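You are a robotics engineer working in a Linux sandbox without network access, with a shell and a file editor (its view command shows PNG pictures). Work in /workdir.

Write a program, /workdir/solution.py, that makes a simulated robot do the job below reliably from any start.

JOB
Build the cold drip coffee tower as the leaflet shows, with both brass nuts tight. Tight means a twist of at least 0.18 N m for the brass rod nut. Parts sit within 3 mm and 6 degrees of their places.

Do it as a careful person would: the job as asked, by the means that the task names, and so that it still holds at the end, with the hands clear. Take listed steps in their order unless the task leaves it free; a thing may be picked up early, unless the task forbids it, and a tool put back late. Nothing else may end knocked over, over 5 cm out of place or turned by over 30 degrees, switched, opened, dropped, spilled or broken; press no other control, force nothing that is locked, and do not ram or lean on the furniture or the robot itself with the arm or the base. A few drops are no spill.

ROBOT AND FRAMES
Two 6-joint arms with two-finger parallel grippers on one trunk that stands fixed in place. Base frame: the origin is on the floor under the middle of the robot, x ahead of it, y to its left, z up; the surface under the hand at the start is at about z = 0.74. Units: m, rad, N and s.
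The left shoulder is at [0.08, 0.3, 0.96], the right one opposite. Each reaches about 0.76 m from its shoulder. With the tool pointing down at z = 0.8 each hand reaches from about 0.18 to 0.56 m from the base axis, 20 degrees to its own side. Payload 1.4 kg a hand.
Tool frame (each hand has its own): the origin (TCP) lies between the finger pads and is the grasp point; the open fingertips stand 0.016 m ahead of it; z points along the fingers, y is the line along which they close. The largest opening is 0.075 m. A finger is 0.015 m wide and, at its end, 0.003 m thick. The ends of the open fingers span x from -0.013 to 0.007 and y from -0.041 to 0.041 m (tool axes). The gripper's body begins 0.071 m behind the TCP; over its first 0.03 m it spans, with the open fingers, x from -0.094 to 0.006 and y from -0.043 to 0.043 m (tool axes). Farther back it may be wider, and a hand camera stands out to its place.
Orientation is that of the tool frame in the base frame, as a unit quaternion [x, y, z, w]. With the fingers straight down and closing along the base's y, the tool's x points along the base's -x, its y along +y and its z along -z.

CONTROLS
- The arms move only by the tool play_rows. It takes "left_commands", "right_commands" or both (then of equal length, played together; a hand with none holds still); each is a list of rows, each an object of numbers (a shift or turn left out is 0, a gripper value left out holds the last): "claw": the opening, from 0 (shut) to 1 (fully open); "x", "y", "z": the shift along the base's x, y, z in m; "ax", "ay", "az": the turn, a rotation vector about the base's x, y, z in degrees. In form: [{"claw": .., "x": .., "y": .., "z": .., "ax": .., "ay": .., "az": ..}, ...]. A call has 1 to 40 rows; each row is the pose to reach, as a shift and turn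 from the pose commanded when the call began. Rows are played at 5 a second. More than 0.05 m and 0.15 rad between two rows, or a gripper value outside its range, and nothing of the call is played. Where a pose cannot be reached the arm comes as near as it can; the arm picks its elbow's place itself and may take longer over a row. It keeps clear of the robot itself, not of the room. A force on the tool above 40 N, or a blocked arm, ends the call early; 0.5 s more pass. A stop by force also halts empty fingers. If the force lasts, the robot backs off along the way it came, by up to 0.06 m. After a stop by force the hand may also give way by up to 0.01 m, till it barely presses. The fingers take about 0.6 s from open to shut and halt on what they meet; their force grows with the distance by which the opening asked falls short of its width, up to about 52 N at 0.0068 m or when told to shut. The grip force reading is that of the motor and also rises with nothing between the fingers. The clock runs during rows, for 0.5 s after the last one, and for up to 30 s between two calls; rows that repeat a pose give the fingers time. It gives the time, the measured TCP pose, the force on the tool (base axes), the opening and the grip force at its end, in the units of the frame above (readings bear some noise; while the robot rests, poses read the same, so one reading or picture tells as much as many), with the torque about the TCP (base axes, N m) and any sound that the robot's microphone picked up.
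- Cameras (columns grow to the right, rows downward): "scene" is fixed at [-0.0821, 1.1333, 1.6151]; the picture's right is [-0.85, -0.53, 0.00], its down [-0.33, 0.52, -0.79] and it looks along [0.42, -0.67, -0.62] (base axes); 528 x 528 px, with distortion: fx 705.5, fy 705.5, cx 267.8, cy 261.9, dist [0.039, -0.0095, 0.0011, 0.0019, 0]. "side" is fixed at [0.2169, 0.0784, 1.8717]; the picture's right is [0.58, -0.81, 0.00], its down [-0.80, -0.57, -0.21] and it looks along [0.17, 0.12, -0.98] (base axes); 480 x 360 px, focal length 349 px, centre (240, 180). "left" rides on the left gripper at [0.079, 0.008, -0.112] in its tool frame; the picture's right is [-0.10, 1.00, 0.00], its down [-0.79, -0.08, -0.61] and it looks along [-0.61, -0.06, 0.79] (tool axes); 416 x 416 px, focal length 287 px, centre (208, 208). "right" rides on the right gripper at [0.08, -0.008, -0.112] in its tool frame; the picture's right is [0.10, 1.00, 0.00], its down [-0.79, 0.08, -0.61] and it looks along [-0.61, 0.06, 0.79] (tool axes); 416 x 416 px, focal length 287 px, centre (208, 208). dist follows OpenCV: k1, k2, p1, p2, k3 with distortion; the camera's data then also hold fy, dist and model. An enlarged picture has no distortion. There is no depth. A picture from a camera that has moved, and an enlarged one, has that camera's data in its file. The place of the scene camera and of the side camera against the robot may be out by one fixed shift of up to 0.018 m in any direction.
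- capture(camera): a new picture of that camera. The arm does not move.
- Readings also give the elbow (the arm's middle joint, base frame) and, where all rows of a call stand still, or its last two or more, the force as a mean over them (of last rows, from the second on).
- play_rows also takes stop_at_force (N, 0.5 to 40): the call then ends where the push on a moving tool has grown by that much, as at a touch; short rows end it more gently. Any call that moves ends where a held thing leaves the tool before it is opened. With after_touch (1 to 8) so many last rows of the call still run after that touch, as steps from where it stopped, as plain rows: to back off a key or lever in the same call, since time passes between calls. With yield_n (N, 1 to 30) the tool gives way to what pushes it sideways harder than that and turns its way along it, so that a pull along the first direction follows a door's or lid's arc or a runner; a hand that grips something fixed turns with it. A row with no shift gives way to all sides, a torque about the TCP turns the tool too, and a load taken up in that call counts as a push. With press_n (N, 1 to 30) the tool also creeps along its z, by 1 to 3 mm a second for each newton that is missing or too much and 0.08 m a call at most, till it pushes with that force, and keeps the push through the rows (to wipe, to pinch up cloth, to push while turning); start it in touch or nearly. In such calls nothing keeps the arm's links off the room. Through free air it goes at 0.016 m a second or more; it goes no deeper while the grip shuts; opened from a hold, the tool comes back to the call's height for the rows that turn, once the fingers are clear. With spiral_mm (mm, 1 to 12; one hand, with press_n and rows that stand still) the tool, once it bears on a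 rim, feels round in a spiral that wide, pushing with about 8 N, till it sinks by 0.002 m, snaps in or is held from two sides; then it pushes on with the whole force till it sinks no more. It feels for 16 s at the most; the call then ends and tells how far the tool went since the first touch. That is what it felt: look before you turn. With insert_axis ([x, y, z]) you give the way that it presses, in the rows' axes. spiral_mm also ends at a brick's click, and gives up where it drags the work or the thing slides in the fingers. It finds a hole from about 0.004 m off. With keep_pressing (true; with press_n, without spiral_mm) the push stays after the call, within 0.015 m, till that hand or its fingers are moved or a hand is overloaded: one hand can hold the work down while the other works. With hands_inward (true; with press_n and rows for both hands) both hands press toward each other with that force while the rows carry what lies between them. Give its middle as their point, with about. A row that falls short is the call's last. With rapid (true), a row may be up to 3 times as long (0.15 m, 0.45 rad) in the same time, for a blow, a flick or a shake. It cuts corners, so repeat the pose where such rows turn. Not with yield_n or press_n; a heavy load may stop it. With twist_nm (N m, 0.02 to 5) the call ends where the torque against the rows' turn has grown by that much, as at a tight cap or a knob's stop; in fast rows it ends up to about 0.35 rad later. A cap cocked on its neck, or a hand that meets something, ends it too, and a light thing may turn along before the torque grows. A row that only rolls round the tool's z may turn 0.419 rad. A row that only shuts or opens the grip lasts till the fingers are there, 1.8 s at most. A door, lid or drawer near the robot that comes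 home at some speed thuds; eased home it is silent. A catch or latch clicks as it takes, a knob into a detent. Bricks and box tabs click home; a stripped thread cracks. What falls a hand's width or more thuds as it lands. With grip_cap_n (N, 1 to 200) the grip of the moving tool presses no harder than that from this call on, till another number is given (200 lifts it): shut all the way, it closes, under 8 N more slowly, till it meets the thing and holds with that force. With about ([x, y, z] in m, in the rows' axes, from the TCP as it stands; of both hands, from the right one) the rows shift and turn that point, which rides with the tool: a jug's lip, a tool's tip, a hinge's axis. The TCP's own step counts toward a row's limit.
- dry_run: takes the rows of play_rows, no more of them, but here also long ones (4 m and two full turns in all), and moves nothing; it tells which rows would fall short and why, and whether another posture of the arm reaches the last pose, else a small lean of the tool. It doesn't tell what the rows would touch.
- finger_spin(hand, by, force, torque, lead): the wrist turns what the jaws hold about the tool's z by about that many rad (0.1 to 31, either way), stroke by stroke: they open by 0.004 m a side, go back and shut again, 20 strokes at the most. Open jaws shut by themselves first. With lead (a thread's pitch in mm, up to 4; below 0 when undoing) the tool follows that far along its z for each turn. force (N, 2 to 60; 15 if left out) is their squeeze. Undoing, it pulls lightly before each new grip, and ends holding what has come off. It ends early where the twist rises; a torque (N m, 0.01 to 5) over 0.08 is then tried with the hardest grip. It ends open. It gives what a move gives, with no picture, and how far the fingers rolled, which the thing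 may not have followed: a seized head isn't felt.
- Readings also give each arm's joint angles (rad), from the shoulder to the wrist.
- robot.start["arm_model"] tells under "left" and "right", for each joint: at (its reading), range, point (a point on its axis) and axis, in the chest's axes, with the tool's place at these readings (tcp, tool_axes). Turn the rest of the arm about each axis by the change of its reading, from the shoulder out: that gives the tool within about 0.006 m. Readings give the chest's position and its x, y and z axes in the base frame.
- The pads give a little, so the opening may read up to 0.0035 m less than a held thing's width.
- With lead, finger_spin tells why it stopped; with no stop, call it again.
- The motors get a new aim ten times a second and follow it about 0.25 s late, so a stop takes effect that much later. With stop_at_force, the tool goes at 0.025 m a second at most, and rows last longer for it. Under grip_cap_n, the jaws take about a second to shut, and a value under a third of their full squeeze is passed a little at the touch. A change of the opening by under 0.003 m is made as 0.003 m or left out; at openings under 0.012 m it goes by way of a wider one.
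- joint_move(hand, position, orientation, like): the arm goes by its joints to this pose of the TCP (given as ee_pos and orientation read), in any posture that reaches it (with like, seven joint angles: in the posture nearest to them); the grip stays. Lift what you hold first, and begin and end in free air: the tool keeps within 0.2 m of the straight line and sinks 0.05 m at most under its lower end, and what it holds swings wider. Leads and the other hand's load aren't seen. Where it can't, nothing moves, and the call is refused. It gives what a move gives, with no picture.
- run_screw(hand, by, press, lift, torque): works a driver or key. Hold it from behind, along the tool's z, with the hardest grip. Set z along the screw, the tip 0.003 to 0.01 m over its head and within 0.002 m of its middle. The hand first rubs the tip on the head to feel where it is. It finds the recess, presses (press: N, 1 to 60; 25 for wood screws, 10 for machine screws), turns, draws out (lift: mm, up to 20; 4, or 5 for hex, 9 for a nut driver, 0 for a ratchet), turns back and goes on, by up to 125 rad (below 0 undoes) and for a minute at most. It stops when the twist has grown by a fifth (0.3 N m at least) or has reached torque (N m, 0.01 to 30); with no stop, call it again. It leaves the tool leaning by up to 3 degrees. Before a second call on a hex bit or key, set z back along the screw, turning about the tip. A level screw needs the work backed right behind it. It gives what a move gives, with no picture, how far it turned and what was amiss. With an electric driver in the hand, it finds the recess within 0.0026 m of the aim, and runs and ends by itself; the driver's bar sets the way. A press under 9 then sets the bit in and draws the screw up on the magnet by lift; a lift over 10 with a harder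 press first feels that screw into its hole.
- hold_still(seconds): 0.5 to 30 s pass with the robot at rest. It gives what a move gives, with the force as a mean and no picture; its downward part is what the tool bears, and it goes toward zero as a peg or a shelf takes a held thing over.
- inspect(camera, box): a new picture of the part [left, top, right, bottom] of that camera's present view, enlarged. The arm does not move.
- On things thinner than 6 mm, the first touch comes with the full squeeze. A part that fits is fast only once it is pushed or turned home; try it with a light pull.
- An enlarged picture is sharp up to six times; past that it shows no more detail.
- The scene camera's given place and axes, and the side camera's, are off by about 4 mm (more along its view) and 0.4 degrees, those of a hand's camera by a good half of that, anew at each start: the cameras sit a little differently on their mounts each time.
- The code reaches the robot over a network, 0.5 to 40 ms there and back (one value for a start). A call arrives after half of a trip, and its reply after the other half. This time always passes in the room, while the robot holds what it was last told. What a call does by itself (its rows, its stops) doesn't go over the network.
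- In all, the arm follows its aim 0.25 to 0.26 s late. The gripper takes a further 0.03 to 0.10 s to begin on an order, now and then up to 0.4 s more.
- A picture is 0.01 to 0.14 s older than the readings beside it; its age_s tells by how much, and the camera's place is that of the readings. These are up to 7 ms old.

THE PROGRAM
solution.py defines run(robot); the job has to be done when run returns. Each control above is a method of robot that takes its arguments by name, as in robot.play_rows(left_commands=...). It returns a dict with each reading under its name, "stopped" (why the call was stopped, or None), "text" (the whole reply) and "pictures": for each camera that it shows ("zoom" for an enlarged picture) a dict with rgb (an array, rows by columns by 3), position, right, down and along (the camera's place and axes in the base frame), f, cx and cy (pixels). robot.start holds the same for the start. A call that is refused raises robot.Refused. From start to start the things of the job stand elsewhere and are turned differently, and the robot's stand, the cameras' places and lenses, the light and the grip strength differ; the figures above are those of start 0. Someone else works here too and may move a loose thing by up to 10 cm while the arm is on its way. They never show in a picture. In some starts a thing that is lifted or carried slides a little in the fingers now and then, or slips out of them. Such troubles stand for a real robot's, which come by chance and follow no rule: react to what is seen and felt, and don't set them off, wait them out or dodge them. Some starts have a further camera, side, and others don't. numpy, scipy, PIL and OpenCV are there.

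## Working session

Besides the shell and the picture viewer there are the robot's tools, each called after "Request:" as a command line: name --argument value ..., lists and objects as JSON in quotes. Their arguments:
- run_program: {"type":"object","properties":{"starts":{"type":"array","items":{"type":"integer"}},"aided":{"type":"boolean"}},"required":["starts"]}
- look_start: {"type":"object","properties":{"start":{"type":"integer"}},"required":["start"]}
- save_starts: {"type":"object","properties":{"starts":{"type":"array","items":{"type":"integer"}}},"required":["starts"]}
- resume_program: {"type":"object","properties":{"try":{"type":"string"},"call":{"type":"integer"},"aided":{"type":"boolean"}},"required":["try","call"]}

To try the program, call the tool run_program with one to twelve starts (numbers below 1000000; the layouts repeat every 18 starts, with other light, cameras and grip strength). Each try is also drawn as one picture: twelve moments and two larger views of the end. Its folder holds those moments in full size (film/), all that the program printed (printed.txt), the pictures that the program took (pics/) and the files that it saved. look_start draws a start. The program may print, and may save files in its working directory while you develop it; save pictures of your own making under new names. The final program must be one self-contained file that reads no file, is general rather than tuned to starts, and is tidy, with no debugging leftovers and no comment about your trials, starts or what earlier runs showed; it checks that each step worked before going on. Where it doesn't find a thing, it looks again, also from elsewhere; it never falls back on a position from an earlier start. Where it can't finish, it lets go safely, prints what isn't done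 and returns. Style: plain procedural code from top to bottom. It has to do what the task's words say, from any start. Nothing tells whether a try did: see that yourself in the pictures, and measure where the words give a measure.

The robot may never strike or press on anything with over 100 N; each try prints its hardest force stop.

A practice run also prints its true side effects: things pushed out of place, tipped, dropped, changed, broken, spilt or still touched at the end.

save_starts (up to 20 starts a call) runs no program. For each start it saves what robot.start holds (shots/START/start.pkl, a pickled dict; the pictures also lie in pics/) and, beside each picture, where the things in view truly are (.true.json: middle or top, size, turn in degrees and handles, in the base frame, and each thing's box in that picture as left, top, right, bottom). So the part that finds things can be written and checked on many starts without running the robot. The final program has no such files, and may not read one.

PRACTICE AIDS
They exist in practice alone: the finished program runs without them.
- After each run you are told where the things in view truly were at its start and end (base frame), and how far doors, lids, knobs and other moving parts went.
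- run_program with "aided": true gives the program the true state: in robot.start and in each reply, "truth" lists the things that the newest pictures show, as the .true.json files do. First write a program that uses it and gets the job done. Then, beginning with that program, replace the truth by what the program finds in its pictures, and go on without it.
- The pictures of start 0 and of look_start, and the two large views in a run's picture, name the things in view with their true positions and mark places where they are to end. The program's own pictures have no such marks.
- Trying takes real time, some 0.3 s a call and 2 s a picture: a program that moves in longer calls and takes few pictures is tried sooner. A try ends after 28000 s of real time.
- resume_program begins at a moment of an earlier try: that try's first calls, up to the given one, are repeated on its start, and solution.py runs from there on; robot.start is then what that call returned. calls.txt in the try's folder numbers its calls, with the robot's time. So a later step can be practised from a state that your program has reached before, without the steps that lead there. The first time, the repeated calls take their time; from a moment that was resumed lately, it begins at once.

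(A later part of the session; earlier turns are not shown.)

```bash
cd /workdir && wc -l src/*.py && cat src/10_head.py src/20_shapes.py
```

```text
   82 src/10_head.py
  164 src/20_shapes.py
  344 src/30_vision.py
  139 src/40_arm.py
  128 src/45_body.py
  170 src/50_motion.py
  282 src/60_survey.py
   86 src/65_watch.py
  105 src/70_grasp.py
  150 src/80_steps.py
   45 src/90_run.py
 1695 total
"""Builds the cold drip coffee tower with two soft, loosely calibrated arms."""
import cv2
import numpy as np
from scipy.spatial.transform import Rotation

HANDS = ("left", "right")
SIDE = {"left": 1, "right": -1}
OTHER = {"left": "right", "right": "left"}
TABLE = 0.74
MM = 0.001
DEG = np.pi / 180
UP = np.array([0.0, 0.0, 1.0])
RANDOM = np.random.default_rng(1)


# ---------------------------------------------------------------- rigid poses

def turn(vector):
    return cv2.Rodrigues(np.asarray(vector, float))[0]


def turn_vector(R):
    return Rotation.from_matrix(R).as_rotvec()


def unit(v):
    return v / (np.linalg.norm(v, axis=-1, keepdims=True) + 1e-12)


def wrap(angle, period=2 * np.pi):
    return (angle + period / 2) % period - period / 2


def pose(R, p):
    T = np.eye(4)
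    T[:3, :3] = R
    T[:3, 3] = p
    return T


def upright(x, y, z=TABLE, yaw=0.0):
    return pose(turn(UP * yaw), [x, y, z])


def inverse(T):
    return pose(T[:3, :3].T, -T[:3, :3].T @ T[:3, 3])


def apply(T, points):
    return np.asarray(points) @ T[:3, :3].T + T[:3, 3]


def apply_each(poses, points):
    return points @ np.swapaxes(poses[..., :3, :3], -1, -2) + poses[..., None, :3, 3]


def shifted(T, shift):
    return pose(np.eye(3), shift) @ T


def tool_pose(p, heading, tilt):
    """A tool that closes on a level line and points down, tilted toward its heading."""
    return pose(turn(UP * heading) @ turn([0, np.pi - tilt, 0]), p)


def twisted(T, twist):
    """The pose shifted by twist[:3] and turned about its own origin by twist[3:]."""
    return pose(turn(twist[3:]) @ T[:3, :3], T[:3, 3] + twist[:3])


def twist_between(A, B):
    return np.r_[B[:3, 3] - A[:3, 3], turn_vector(B[:3, :3] @ A[:3, :3].T)]


def yaw_of(T):
    return np.arctan2(T[1, 0], T[0, 0])


def lean_of(T):
    return np.arccos(np.clip(T[2, 2], -1, 1))


# ---------------------------------------------------------------- shapes of the things
# A piece is a list of edge samples (point, the normals of its two faces), a list of solids (a box
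# cut to a hollow cylinder: low corner, high corner, x, inner and outer radius) and a material.
# Sizes are given in mm. A thing is a dict with its kind and the pose T of its foot.

WOOD, CORK, BRASS, BLUE, RED, GREEN, GREY, STEEL, GLASS, DARK, TABLETOP = range(11)
ROD_X = 70 * MM
ROD_TOP = 200 * MM
LEAFLET_SLANT = 150 / 260


def lathe(profile, material, x=0.0):
    """A turned piece from its closed, anticlockwise (radius, height) profile."""
    points = np.array(profile, float)
    steps = np.roll(points, -1, 0) - points
    normals = unit(np.c_[steps[:, 1], -steps[:, 0]])
    facets = 72 if points[:, 0].max() > 20 else 36
    angles = np.arange(facets) * 2 * np.pi / facets
    half = np.pi / facets

    def swept(rz, lag=0.0):
        return np.c_[rz[0] * np.cos(angles + lag), rz[0] * np.sin(angles + lag), np.full(facets, rz[1])]

    edges, solids = [], []
    for i, (point, step) in enumerate(zip(points, steps)):
        if point[0] > 0 and normals[i - 1] @ step < 0:
            ring = np.c_[swept(point), swept(normals[i - 1]), swept(normals[i])]
            edges.append(ring[::1 if point[0] > 8 else 3])
        radius = min(point[0], point[0] + step[0])
        if radius > 0:
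            count = int(abs(step[1]) / 2.5)
            for k in range(count):
                edges.append(np.c_[swept(point + step * (k + 0.5) / count),
                                   swept(normals[i], -half), swept(normals[i], half)])
            if step[1] > 0:
                solids.append([x - radius, -radius, point[1], x + radius, radius, point[1] + step[1],
                               x, points[:, 0].min(), radius])
    edges = np.vstack(edges)
    edges[:, 0] += x
    return edges, np.array(solids), material


def block(low, high, material, axes=(0, 1, 2), bore=(0.0, 0.0)):
    """A box with its edges along the given axes, and an upright bore (x, radius)."""
    corners = np.array([low, high], float)
    edges = []
    for a in axes:
        b, c = (a + 1) % 3, (a + 2) % 3
        for along in np.arange(low[a] + 3, high[a] - 2, 3.0):
            for i, j in ((0, 0), (0, 1), (1, 0), (1, 1)):
                row = np.zeros(9)
                row[[a, b, c, 3 + b, 6 + c]] = along, corners[i, b], corners[j, c], 2 * i - 1, 2 * j - 1
                edges.append(row)
    return np.array(edges), np.array([[*low, *high, *bore, 1000.0]]), material


def sheet(corners, spacing, material, solids=()):
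    """The rim of a thin, nearly flat piece, along the open line through its corners."""
    corners = np.array(corners, float)
    normal = unit(np.cross(corners, np.roll(corners, -1, 0)).sum(0))
    edges = []
    for a, b in zip(corners, corners[1:]):
        outward = 0.01 * unit(np.cross(b - a, normal))
        count = max(2, int(np.linalg.norm(b - a) / spacing))
        edges += [np.r_[a + (b - a) * (k + 0.5) / count, outward + normal, outward - normal] for k in range(count)]
    return np.array(edges), np.array(solids).reshape(-1, 9), material


def tube(inner, outer, low, high, material, bevel=0.0, x=0.0):
    top = [(outer, high - bevel), (outer - bevel, high)] if bevel else [(outer, high)]
    return lathe([(inner, low), (outer, low), *top, (inner, high)], material, x)


def spindle(h):
    return lathe([(4.6, 0), (13, 0), (13, 7), (9.3, 11), (10.2, h / 2), (9.3, h - 11), (13, h - 7), (13, h),
                  (4.6, h)], WOOD)


def vessel(radius, height, band, colour, neck):
    return shape(radius, height, tube(radius, radius + 0.3, band, band + 4.4, colour),
                 tube(radius - 2, radius, 15, height, GLASS), tube(0, neck, 0, 15, GLASS))


def fingertip(side):
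    corners = [(-24.7, 37.5, -9.6), (-15.7, 37.5, 2.9), (-3.2, 37.5, 15.7), (5.8, 37.5, 15.7), (5.8, 39.8, 15.7),
               (6.3, 43.8, -9.6)]
    return sheet(np.array(corners) * [1, side, 1], 0.7, DARK)


def shape(radius, height, *pieces):
    edges = np.vstack([p[0] for p in pieces])
    return {"radius": radius * MM, "height": height * MM, "pieces": [p[0][:, :3] * MM for p in pieces],
            "points": edges[:, :3] * MM, "face_a": edges[:, 3:6], "face_b": edges[:, 6:9],
            "material": np.concatenate([np.full(len(p[0]), p[2]) for p in pieces]),
            "solids": np.vstack([p[1] for p in pieces]) * MM,
            "solid_material": np.concatenate([np.full(len(p[1]), p[2]) for p in pieces])}


SHAPES = {
    "leaflet": shape(290, 260,
                     sheet([(0, -212, 2), (0, 212, 2), (150, 212, 260), (150, -212, 260), (0, -212, 2)], 8, GREY,
                           [[0, -212, 0, 6, 212, 260, 0, 0, 1000], [0, -212, 0, 175, 212, 20, 0, 0, 1000]]),
                     sheet([(10, 212, 2), (190, 212, 2), (190, -212, 2), (10, -212, 2)], 16, GREY)),
    "base": shape(107, 200, block((-95, -50, 0), (95, 50, 19), GREY),
                  lathe([(32.1 + 2.5 * np.cos(a), 22 + 2 * np.sin(a)) for a in (np.arange(8) + 0.5) * np.pi / 4], BRASS),
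                  tube(0, 3.9, 20, 200, STEEL, 0, 70), tube(0, 3.9, 20, 200, STEEL, 0, -70)),
    "mat": shape(29, 9, tube(0, 29, 0, 9, CORK, 1.5)),
    "beaker": vessel(28, 65, 49.5, RED, 28),
    "long": shape(13, 88, spindle(88)),
    "short": shape(13, 62, spindle(62)),
    "yoke": shape(85, 10, tube(21, 34, 0, 10, WOOD, 0.8),
                  tube(4.7, 15, 0, 10, WOOD, 0.8, 70), tube(4.7, 15, 0, 10, WOOD, 0.8, -70),
                  block((27, -15, 0), (70, 15, 9.7), WOOD, (0,), (70, 4.7)),
                  block((-70, -15, 0), (-27, 15, 9.7), WOOD, (0,), (-70, 4.7))),
    "cup": vessel(27, 56, 41, GREEN, 20),
    "sieve": shape(16, 43, tube(0, 16, 0, 3, GREY), tube(0, 2, 3, 29, STEEL), tube(0, 6, 29, 43, STEEL, 2.5)),
    "spreader": shape(28, 14, tube(0, 28, 5, 14, GREY), tube(0, 23, 0, 5, GREY)),
    "nut": shape(13, 16, lathe([(0, 0), (11.5, 0), (12.7, 1.5), (12.7, 13), (10.5, 16), (0, 16)], BRASS)),
    "flask": vessel(28, 86, 69.4, BLUE, 20),
    "valve": shape(16, 104, tube(0, 16, 0, 11, BLUE), tube(0, 3, 11, 82, STEEL), tube(0, 6, 82, 104, BLUE, 2.5)),
    "lid": shape(29, 15, tube(8.7, 29, 5.5, 15, WOOD, 1.8), tube(8.7, 24, 0, 5.5, WOOD)),
    "trunk": shape(460, 700, block((-90, -440, 70), (155, 440, 155), DARK), tube(0, 35, 155, 700, DARK, 0, -50)),
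    "fingertips": shape(50, 16, fingertip(1), fingertip(-1)),
}
TRUNK = {"kind": "trunk", "T": upright(0, 0)}
THINGS = []


def among_solids(thing, points):
    """Points in the axes of a thing's solids; the leaflet's slant with its board."""
    local = apply(inverse(thing["T"]), points)
    if thing["kind"] == "leaflet":
        local[..., 0] -= LEAFLET_SLANT * local[..., 2]
    return local


def gap(thing, centres, radii):
    """The distance of each ball from the thing; it is exact only up to 4 cm."""
    form, local = SHAPES[thing["kind"]], among_solids(thing, centres)
    solids = form["solids"]
    result = np.maximum(solids[:, :3].min(0) - local, local - solids[:, 3:6].max(0)).max(-1)
    near = result - radii < 0.04
    if near.any():
        p = local[near][:, None]
        box = np.maximum(solids[:, :3] - p, p - solids[:, 3:6])
        r = np.hypot(p[..., 0] - solids[:, 6], p[..., 1])
        flat = np.maximum(box[..., :2].max(-1), np.maximum(r - solids[:, 8], solids[:, 7] - r))
        both = np.maximum(flat, box[..., 2])
        result[near] = np.where(both < 0, both, np.hypot(flat.clip(0), box[..., 2].clip(0))).min(1)
    return result - radii


def is_vessel(thing):
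    return GLASS in SHAPES[thing["kind"]]["solid_material"]


def middle_of(thing):
    return apply(thing["T"], UP * SHAPES[thing["kind"]]["height"] / 2)


def without(things, *left_out):
    return [thing for thing in things if not any(thing is other for other in left_out)]
```

```bash
cd /workdir && cat src/40_arm.py src/45_body.py src/50_motion.py
```

```text
# ---------------------------------------------------------------- the arms' kinematics
# Angles: yaw, shoulder, elbow, wrist pitch, wrist swing, roll. "links" are where the links truly
# stand; the motors' readings differ from them by the gears' play and by calibrated offsets.

UPPER_ARM = 0.264
FOREARM = np.array([-0.06, 0.0, 0.245])
WRIST = 0.074
TOOL = np.array([0.044, 0.0, 0.1663])
CHAIN = ((2, (0.02, 0, 0)), (1, (0, 0, UPPER_ARM)), (1, FOREARM), (1, (0, 0, WRIST)), (0, (0, 0, 0)), (2, TOOL))
JOINT_LOW = np.array([-2.3, -1.45, 0.33, -1.49, -1.45, -2.0])
JOINT_HIGH = np.array([2.3, 2.0, 2.9, 1.52, 1.45, 2.0])
PLAY = np.array([4.7, 1.1, 0.6, 1.0, 2.7, 1.7]) * 1e-3
# How far a motor's aim has to lead its joint to overcome friction, turning up and turning down.
DRAG = np.array([[12, 25, 17, 23, 24, 21], [-12, -25, -24, -26, -23, -20]]) * 1e-3
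# Likely sizes of the calibration's unknowns: joint offsets, twist of the arm's mount, shift of
# the hand, turn of its camera about the fingertips, sag of three joints per metre of lever.
SPREAD = np.r_[0.02, 0.02, 0.02, 0.04, 0.04, 0.05, [0.005] * 3, 0.006, 0.02, 0.002,
               0.002, 0.002, 0.005, [0.004] * 3, 0.02, 0.03, 0.06]
ARMS = {}


def chain(angles):
    """The frames at the six joints' far ends, from the shoulder; the last is the tool's."""
    angles = np.asarray(angles)
    T, frames = np.eye(4), []
    for i, (axis, link) in enumerate(CHAIN):
        a, b = (axis + 1) % 3, (axis + 2) % 3
        step = np.zeros(angles.shape[:-1] + (4, 4))
        step[..., 3, 3] = step[..., axis, axis] = 1
        step[..., a, a] = step[..., b, b] = np.cos(angles[..., i])
        step[..., b, a] = np.sin(angles[..., i])
        step[..., a, b] = -step[..., b, a]
        step[..., :3, 3] = step[..., :3, :3] @ np.array(link, float)
        T = T @ step
        frames.append(T)
    return np.stack(frames, -3)


def jacobian(frames, point):
    """The twist of a point on the tool for a unit turn of each joint."""
    axes = np.array([frames[i, :3, axis] for i, (axis, _) in enumerate(CHAIN)])
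    pivots = np.array([apply(frames[i], -np.array(link)) for i, (_, link) in enumerate(CHAIN)])
    return np.vstack([np.cross(axes, point - pivots).T, axes.T])


def solve_joints(hand, tools):
    """Link angles for tool poses; for poses out of reach, they lie beyond the joints' ends."""
    T = inverse(ARMS[hand]["mount"]) @ tools @ inverse(ARMS[hand]["hand"])
    x, z = T[..., :3, 0], T[..., :3, 2]
    wrist = T[..., :3, 3] - T[..., :3, :3] @ TOOL
    yaw = np.arctan2(wrist[..., 1], wrist[..., 0])
    out = np.stack([np.cos(yaw), np.sin(yaw), 0 * yaw], -1)
    pitch = np.arctan2((z * out).sum(-1), z[..., 2]) % (2 * np.pi)
    swing = np.arcsin(np.clip((z * np.cross(out, UP)).sum(-1), -1, 1))
    swing_axis = out * np.cos(pitch)[..., None] - UP * np.sin(pitch)[..., None]
    roll = np.arctan2((np.cross(swing_axis, x) * z).sum(-1), (swing_axis * x).sum(-1))
    r = (wrist * out).sum(-1) - 0.02 - WRIST * np.sin(pitch)
    h = wrist[..., 2] - WRIST * np.cos(pitch)
    fore = np.linalg.norm(FOREARM)
    bend = np.arccos(np.clip((r * r + h * h - UPPER_ARM ** 2 - fore ** 2) / (2 * UPPER_ARM * fore), -1, 1))
    shoulder = np.arctan2(r, h) - np.arctan2(fore * np.sin(bend), UPPER_ARM + fore * np.cos(bend))
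    elbow = bend - np.arctan2(FOREARM[0], FOREARM[2])
    return np.stack([yaw, shoulder, elbow, pitch - shoulder - elbow, swing, roll], -1)


def joint_room(hand, links):
    """How far the joints stay inside their ends; below 0, the posture is out of reach."""
    motors = links - ARMS[hand]["calibration"][:6] * SPREAD[:6]
    return np.minimum(np.minimum(motors - JOINT_LOW, JOINT_HIGH - motors).min(-1), links[..., 2] - JOINT_LOW[2])


def levers(angles):
    """How far the hand's weight hangs out from the shoulder, elbow and wrist."""
    frames = chain(angles)
    return -jacobian(frames, apply(frames[5], [-0.044, 0, -0.15]))[2, 1:4]


def offsets(hand, angles):
    values = ARMS[hand]["calibration"] * SPREAD
    return values[:6] + np.r_[0, values[18:] * levers(angles), 0, 0]


def calibrate(hand, calibration):
    arm, values = ARMS[hand], calibration * SPREAD
    arm["calibration"] = calibration
    arm["mount"] = twisted(arm["given_mount"], values[6:12])
    arm["hand"] = pose(np.eye(3), values[12:15])
    arm["camera"] = pose(turn(values[15:18]), 0) @ arm["given_camera"]


def links_now(hand):
    return ARMS[hand]["gears"] + offsets(hand, ARMS[hand]["gears"])


def frames_at(hand, links):
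    frames = ARMS[hand]["mount"] @ chain(links)
    frames[..., 5, :, :] = frames[..., 5, :, :] @ ARMS[hand]["hand"]
    return frames


def tool_now(hand):
    return frames_at(hand, links_now(hand))[5]


def camera_basis(hand, gears):
    """The hand camera's pose, and its twist for a unit change of each of the calibration's unknowns."""
    frames = frames_at(hand, gears + offsets(hand, gears))
    camera = frames[5] @ ARMS[hand]["camera"]
    joints = jacobian(frames, camera[:3, 3])
    carriers = []
    for frame in (ARMS[hand]["mount"], frames[5]):
        carriers.append(np.kron(np.eye(2), frame[:3, :3]))
        carriers[-1][:3, 3:] = np.cross(frame[:3, :3].T, camera[:3, 3] - frame[:3, 3]).T
    return camera, np.hstack([joints, *carriers, joints[:, 1:4] * levers(gears)]) * SPREAD


def read_pose(reply, hand):
    return pose(Rotation.from_quat(reply[hand + "_orientation"]).as_matrix(), reply[hand + "_ee_pos"])


def read_motors(reply, hand):
    """The motors' angles, sharpened by the finer reading of the tool's position."""
    q, s = np.array(reply[hand + "_joint angles"]), -SIDE[hand]
    angles = np.array([s * q[0], q[1], q[3], q[4], s * (q[5] - np.pi / 2), s * q[6]])
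    frames = ARMS[hand]["given_mount"] @ chain(angles)
    J = jacobian(frames, frames[5, :3, 3])[:3]
    return angles + J.T @ np.linalg.solve(J @ J.T + 0.02 * np.eye(3), reply[hand + "_ee_pos"] - frames[5, :3, 3])


def set_up_arm(start, hand):
    points = np.array(start["arm_model"][hand]["point"])
    shoulder = np.round(start["chest position"], 3) + [points[0, 0], points[0, 1], points[1, 2]]
    ARMS[hand] = arm = {"given_mount": pose(np.eye(3), shoulder), "held": None, "opening": start[hand + "_opening"],
                        "given_camera": inverse(read_pose(start, hand)) @ lens_of(start["pictures"][hand])["T"],
                        "drag": DRAG.copy(), "anchored": False, "reading": list(start[hand + "_joint angles"])}
    arm["gears"] = arm["aim"] = read_motors(start, hand)
    calibrate(hand, np.zeros(len(SPREAD)))


# ---------------------------------------------------------------- the room that an arm takes up

# A finger's cross-sections in mm: z, x from, x to, thickness.
FINGER = np.array([(-72, -95, 8, 24), (-60, -95, 8, 24), (-50, -58, 7, 24), (-10, -25, 6, 6.5), (3, -16, 6, 4.5),
                   (16, -3, 6, 2.4)])


def balls(a, b, radius):
    count = int(np.linalg.norm(np.subtract(b, a)) / max(1.3 * radius, 5)) + 2
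    return np.c_[np.linspace(a, b, count), np.full(count, radius)] * MM


def finger_balls(side, levels):
    rows = []
    for z in levels:
        low, high, radius = (np.interp(z, FINGER[:, 0], column) for column in FINGER.T[1:] * [[1], [1], [0.5]])
        rows.append(balls((low + radius, side * radius, z), (high - radius, side * radius, z), radius))
    return np.vstack(rows)


# Convex pieces: the frame that carries each, the side to which it opens, and its balls.
BODY = [(1, 0, balls((0, 0, -190), (0, 0, 0), 42)),
        (2, 0, balls((60, 0, -245), (0, 0, -215), 50)),
        (2, 0, balls((0, 0, -215), (0, 0, 0), 40)),
        (3, 0, np.vstack([balls((0, 0, -74), (-50, 0, -20), 42), balls((0, 0, 0), (-55, 0, 0), 40)])),
        (5, 0, balls((-44, 0, -170), (-44, 0, -115), 34)),
        (5, 0, balls((-20, 0, -126), (80, 0, -123), 10)),
        (5, 0, balls((85, -8, -122), (85, 8, -122), 16)),
        (5, 0, np.vstack([balls((-80, y, -85), (-9, y, -85), 15) for y in (-31, -11, 11, 31)]
                         + [balls((x, -41, -70), (x, 41, -70), 8) for x in (-87, -1)]))]
BODY += [(5, side, finger_balls(side, levels))
         for levels in ((-60, -50, -38, -28, -20, -14, -10), (-10, -5, 0, 4, 8, 12, 14.7)) for side in (1, -1)]
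BODY_RADII = np.concatenate([piece[:, 3] for _, _, piece in BODY])


def body_at(hand, links, opening):
    """The centres of the balls, piece by piece."""
    frames = frames_at(hand, links)
    return [apply_each(frames[..., frame, :, :], piece[:, :3] + [0, side * opening / 2, 0])
            for frame, side, piece in BODY]


def room_around(centres, radii, things):
    """For each set of balls, its least distance from the things, up to 4 cm."""
    least = np.full(centres.shape[:-2], 0.04)
    flat = centres.reshape(-1, 3)
    flat = flat[flat[:, 2] < TABLE + 0.4]
    for thing in things:
        if (np.abs(flat[:, :2] - thing["T"][:2, 3]).max(1) < SHAPES[thing["kind"]]["radius"] + 0.09).any():
            least = np.minimum(least, gap(thing, centres, radii).min(-1))
    return least


def clearance(hand, links, opening, things):
    """For each posture, how near the arm comes to the things, the trunk or the table.
    Fingertips are meant to go near the table, so their height counts tenfold."""
    centres = np.concatenate(body_at(hand, links, opening), -2)
    height = (centres[..., 2] - BODY_RADII - TABLE) * np.where(BODY_RADII < 6 * MM, 10, 1)
    return np.minimum(height.min(-1), room_around(centres, BODY_RADII, things + [TRUNK]))


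def arms_apart(hand, links, other_links):
    large = BODY_RADII > 11.5 * MM
    own, other = (np.concatenate(body_at(h, q, 0.075), -2)[..., large, :]
                  for h, q in ((hand, links), (OTHER[hand], other_links)))
    squares = (own ** 2).sum(-1)[..., None] + (other ** 2).sum(-1) - 2 * own @ other.T
    return (np.sqrt(np.abs(squares)) - BODY_RADII[large] - BODY_RADII[large, None]).min((-1, -2))


def travel_clearance(hand, links):
    """The clearance of an arm under way, with its load, also from the other arm."""
    arm = ARMS[hand]
    things = without(THINGS, arm["held"])
    tools = frames_at(hand, links)[..., 5, :, :]
    least = np.minimum(clearance(hand, links, arm["opening"], things), tools[..., 2, 3] - TABLE - 0.016)
    if arm["held"]:
        points = SHAPES[arm["held"]["kind"]]["points"]
        load = apply_each(tools @ arm["grip"], points[RANDOM.integers(len(points), size=100)])
        least = np.minimum(least, np.minimum(room_around(load, 0.0, things + [TRUNK]), load[..., 2].min(-1) - TABLE))
    return np.minimum(least, arms_apart(hand, links, links_now(OTHER[hand])))


def joint_path(corners, step):
    """Postures along straight legs in joint space, so near that nothing moves much over step between two."""
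    lengths = np.r_[0, np.cumsum(np.linalg.norm(np.diff(corners, axis=0) * [0.6, 0.6, 0.4, 0.3, 0.25, 0.15], axis=1))]
    at = np.linspace(0, lengths[-1], int(lengths[-1] / step) + 2)
    return np.column_stack([np.interp(at, lengths, column) for column in np.transpose(corners)])


def plan_path(hand, goal):
    """The corners of a short way to a posture that keeps clear of everything, or None."""
    ends = np.array([links_now(hand), goal])
    end_room, end_points = travel_clearance(hand, ends), frames_at(hand, ends)[:, 5, :3, 3]
    stops = best_stops = ends + (ends[::-1] - ends) / 4
    passable, best_cost = None, np.inf
    for attempt in range(400):
        if attempt > 20 and attempt % 3:
            stops = best_stops + RANDOM.normal(0, 0.12, (2, 6)) * RANDOM.uniform(0, 1.3, (2, 1)) ** 2
        elif attempt:
            detour = RANDOM.uniform([-0.2, -1, -0.4, -0.7, -0.2, -0.2], [0.2, 0, 0.9, 0.5, 0.2, 0.2], (2, 6))
            stops = ends + (ends[::-1] - ends) * RANDOM.uniform(0, 0.7, (2, 1)) ** 2 + detour * min(1.3, 0.2 + attempt / 30)
        way = np.vstack([ends[0], stops.clip(JOINT_LOW + 0.08, JOINT_HIGH - 0.08), goal])
        for step in (0.04, 0.012):
            path = joint_path(way, step)
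            away = np.linalg.norm(frames_at(hand, path)[:, 5, None, :3, 3] - end_points, axis=2)
            wanted = np.minimum(0.03, (end_room - 0.003 - 0.2 * np.abs(end_room) + 0.15 * away).min(1))
            shortfall = np.maximum(wanted - travel_clearance(hand, path), 0)
            cost = step * (shortfall + 0.0005).sum()
            if cost > best_cost:
                break
        else:
            best_stops, best_cost = way[1:3], cost
            if (shortfall <= 0.6 * wanted.clip(0)).all():
                passable, worst = way, shortfall.max()
        if passable is not None and worst <= attempt * 0.1 * MM:
            break
    return passable


def in_the_way(hand, links, eyes, points):
    """Whether the arm, fingers aside, comes between an eye and a point."""
    large = BODY_RADII > 13 * MM
    centres = np.concatenate(body_at(hand, links, 0.0), -2)[..., large, :] - points[..., None, :]
    sight = (eyes - points)[..., None, :]
    along = np.clip((centres * sight).sum(-1) / (sight ** 2).sum(-1), 0, 1)
    return (np.linalg.norm(centres - along[..., None] * sight, axis=-1) < BODY_RADII[large] + 0.02).any(-1)


# ---------------------------------------------------------------- moving an arm

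FULL_OPENING = 0.075
SHOULDER = np.eye(6)[1]
MOST_LAG = 0.048
REST = np.array([[-6, -14, 2, 4, -9, -8], [6, 14, 6, 6, 9, 8]]) * 1e-3


def take_readings(reply):
    for hand, arm in ARMS.items():
        motors = read_motors(reply, hand)
        arm["gears"] = motors - PLAY * np.clip((arm["aim"] - motors) / 0.012, -1, 1)
        arm["opening"], arm["reading"] = reply[hand + "_opening"], list(reply[hand + "_joint angles"])
        if arm["held"]:
            arm["held"]["T"] = tool_now(hand) @ arm["grip"]


def anchor_aim(robot, hand):
    """Rows count from the commanded pose; a joint move on the spot makes that pose known."""
    arm = ARMS[hand]
    tool = arm["given_mount"] @ chain(arm["aim"])[5]
    try:
        take_readings(robot.joint_move(hand=hand, position=tool[:3, 3].tolist(), like=arm["reading"],
                                       orientation=Rotation.from_matrix(tool[:3, :3]).as_quat().tolist()))
        arm["anchored"] = True
    except robot.Refused:
        arm["anchored"] = False


def play(robot, hand, aims, opening=None, **options):
    """Plays the motors' aims as rows. Tells whether they all ran."""
    arm = ARMS[hand]
    steps = [arm["aim"]]
    for aim in np.clip(aims, JOINT_LOW - 0.01, JOINT_HIGH + 0.01):
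        jump = twist_between(chain(steps[-1])[5], chain(aim)[5])
        count = int(max(np.linalg.norm(jump[:3]) / 0.046, np.linalg.norm(jump[3:]) / 0.128)) + 1
        steps += list(np.linspace(steps[-1], aim, count + 1)[1:])
    claw = {} if opening is None else {"claw": float(np.clip(opening / FULL_OPENING, 0, 1))}
    while len(steps) > 1:
        tools = chain(steps[:41])[:, 5]
        twists = np.array([twist_between(tools[0], tool) for tool in tools[1:]])
        twists = twists[np.maximum.accumulate(np.linalg.norm(twists[:, 3:], axis=1)) < 1.8] / [1, 1, 1, DEG, DEG, DEG]
        rows = [dict(zip(("x", "y", "z", "ax", "ay", "az"), twist), **claw) for twist in twists.tolist()]
        reply = robot.play_rows(**{hand + "_commands": rows}, **options)
        steps = steps[len(rows):]
        cut_short = reply["stopped"] or "short by" in reply["text"]
        arm["aim"] = read_motors(reply, hand) if cut_short else steps[0]
        take_readings(reply)
        if cut_short:
            arm["anchored"] = False
            return False
    return True


def resting(lead):
    """The motors' leads eased so far into the joints' friction that no jolt or light touch moves them."""
    return np.clip(lead, *REST)


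def follow(robot, hand, path, opening=None, free=True):
    """Takes the links along a path, each motor's aim leading its joint by that joint's drag.
    In free air, the lag that is left at the end tells the drag anew."""
    arm = ARMS[hand]
    anchor = links_now(hand)
    lead = resting(arm["aim"] - arm["gears"])
    zero = arm["gears"] - anchor + offsets(hand, anchor)
    way, aims = np.zeros(6), []
    for links in path:
        moves = np.abs(links - anchor) > 0.0008
        way = np.where(moves, np.sign(links - anchor), way)
        anchor = np.where(moves, links, anchor)
        lead = np.select([way > 0, way < 0], arm["drag"], lead)
        aims.append(zero + anchor - offsets(hand, anchor) + lead)
    done = play(robot, hand, aims + [aims[-1], aims[-1], aims[-1] - lead + resting(lead)], opening)
    if done and free:
        lag = np.clip((aims[-1] - arm["gears"]) / DRAG, 0.1, 2.0) * DRAG
        arm["drag"] = np.where([way > 0, way < 0], lag, arm["drag"])
    return done


def eased(length):
    """Marks from 0 to length, at most 1 apart and closer at both ends."""
    count = int(length) + 4
    speeds = np.minimum(1, np.minimum(np.arange(1, count + 1) / 2.5, np.arange(count, 0, -1) ** 1.5 / 8))
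    return np.cumsum(speeds) / speeds.sum() * length


def travel(robot, hand, goal, opening=None):
    """Goes to a posture by a way that keeps clear of everything. Tells whether it got there."""
    if not ARMS[hand]["anchored"]:
        anchor_aim(robot, hand)
    corners = plan_path(hand, goal) if joint_room(hand, goal) > 0 else None
    if corners is None:
        return False
    path = joint_path(corners, 0.008)
    tools = frames_at(hand, path)[:, 5]
    steps = np.array([twist_between(a, b) for a, b in zip(tools, tools[1:])])
    rows = np.r_[0, np.cumsum((np.linalg.norm(steps.reshape(-1, 2, 3), axis=2) / [0.04, 0.115]).max(1))]
    ARMS[hand]["drag"] = DRAG.copy()
    return follow(robot, hand, np.column_stack([np.interp(eased(rows[-1]), rows, q) for q in path.T]), opening)


def glide(robot, hand, target, step=0.015, free=True):
    """Takes the tool along a straight line to a pose."""
    start = tool_now(hand)
    twist = twist_between(start, target)
    count = int(max(np.linalg.norm(twist[:3]) / step, np.linalg.norm(twist[3:]) / 0.08)) + 1
    tools = np.array([twisted(start, twist * (k + 1) / count) for k in range(count)])
    return follow(robot, hand, solve_joints(hand, tools), free=free)


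def sunk(hand, links, point, z):
    """The posture in which the shoulder alone has brought a point on the tool to the height z."""
    for _ in range(2):
        frames = frames_at(hand, links)
        place = apply(frames[5], point)
        links = links + SHOULDER * (z - place[2]) / jacobian(frames, place)[2, 1]
    return links


def poise(robot, hand, target, point, height, tolerance):
    """Brings a point on the tool about so high over its target that a dip would take it there.
    The last millimetres across are made by the wrist alone, which has the least friction."""
    mark = pose(np.eye(3), point)
    goal = target @ mark
    start = frames_at(hand, sunk(hand, solve_joints(hand, target), point, goal[2, 3] + height))[5]
    weights = np.array([1, 1, 1, 0.02, 0.02, 0.06])
    for attempt in range(24):
        links = links_now(hand)
        frames = frames_at(hand, sunk(hand, links, point, goal[2, 3]))
        miss = twist_between(frames[5] @ mark, goal)
        excess = apply(tool_now(hand), point)[2] - goal[2, 3] - height
        if excess < -0.6 * height:
            done = follow(robot, hand, [sunk(hand, links, point, goal[2, 3] + height)])
        elif excess > 6 * MM or np.linalg.norm(miss * [1, 1, 0, 0.25, 0.25, 0.1]) > (5 + attempt / 3) * MM:
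            done = glide(robot, hand, start)
        else:
            J = jacobian(frames, apply(frames[5], point))[:, [1, 3, 4, 5]] * weights[:, None]
            step = np.linalg.solve(J.T @ J + 0.0005 * np.eye(4), J.T @ (miss * weights))
            if np.linalg.norm(J @ step) < tolerance * (1 + attempt / 20):
                break
            step[np.linalg.norm(J * step, axis=0) < 0.5 * tolerance] = 0
            done = follow(robot, hand, [links + np.r_[0, 0, 0, step[1:]]])
        if not done:
            return False
    return True


def dip(robot, hand, point, z, slack=0.8 * MM):
    """Sinks a point on the tool to the height z by the shoulder alone, while friction holds the
    other joints. It ends at a touch of a few newtons. Tells whether it got there."""
    arm = ARMS[hand]
    before = arm["gears"]
    for _ in range(8):
        lag = arm["aim"][1] - arm["gears"][1]
        touches = lag > MOST_LAG - 0.004 or (before - arm["gears"])[2:4].sum() > 0.01
        if touches or apply(tool_now(hand), point)[2] < z + slack:
            break
        rest = (sunk(hand, links_now(hand), point, z) - links_now(hand))[1]
        first = max(lag, 0.7 * DRAG[0, 1])
        leads = np.linspace(first, min(first + max(rest, 0.005), MOST_LAG), 2 + int(min(rest, 0.03) / 0.008))
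        if not play(robot, hand, [arm["aim"] + SHOULDER * (lead - lag) for lead in (*leads, leads[-1])]):
            break
    return apply(tool_now(hand), point)[2] < z + slack


def set_opening(robot, hand, opening, force=200):
    return play(robot, hand, [ARMS[hand]["aim"]] * 2, opening, grip_cap_n=force)
```

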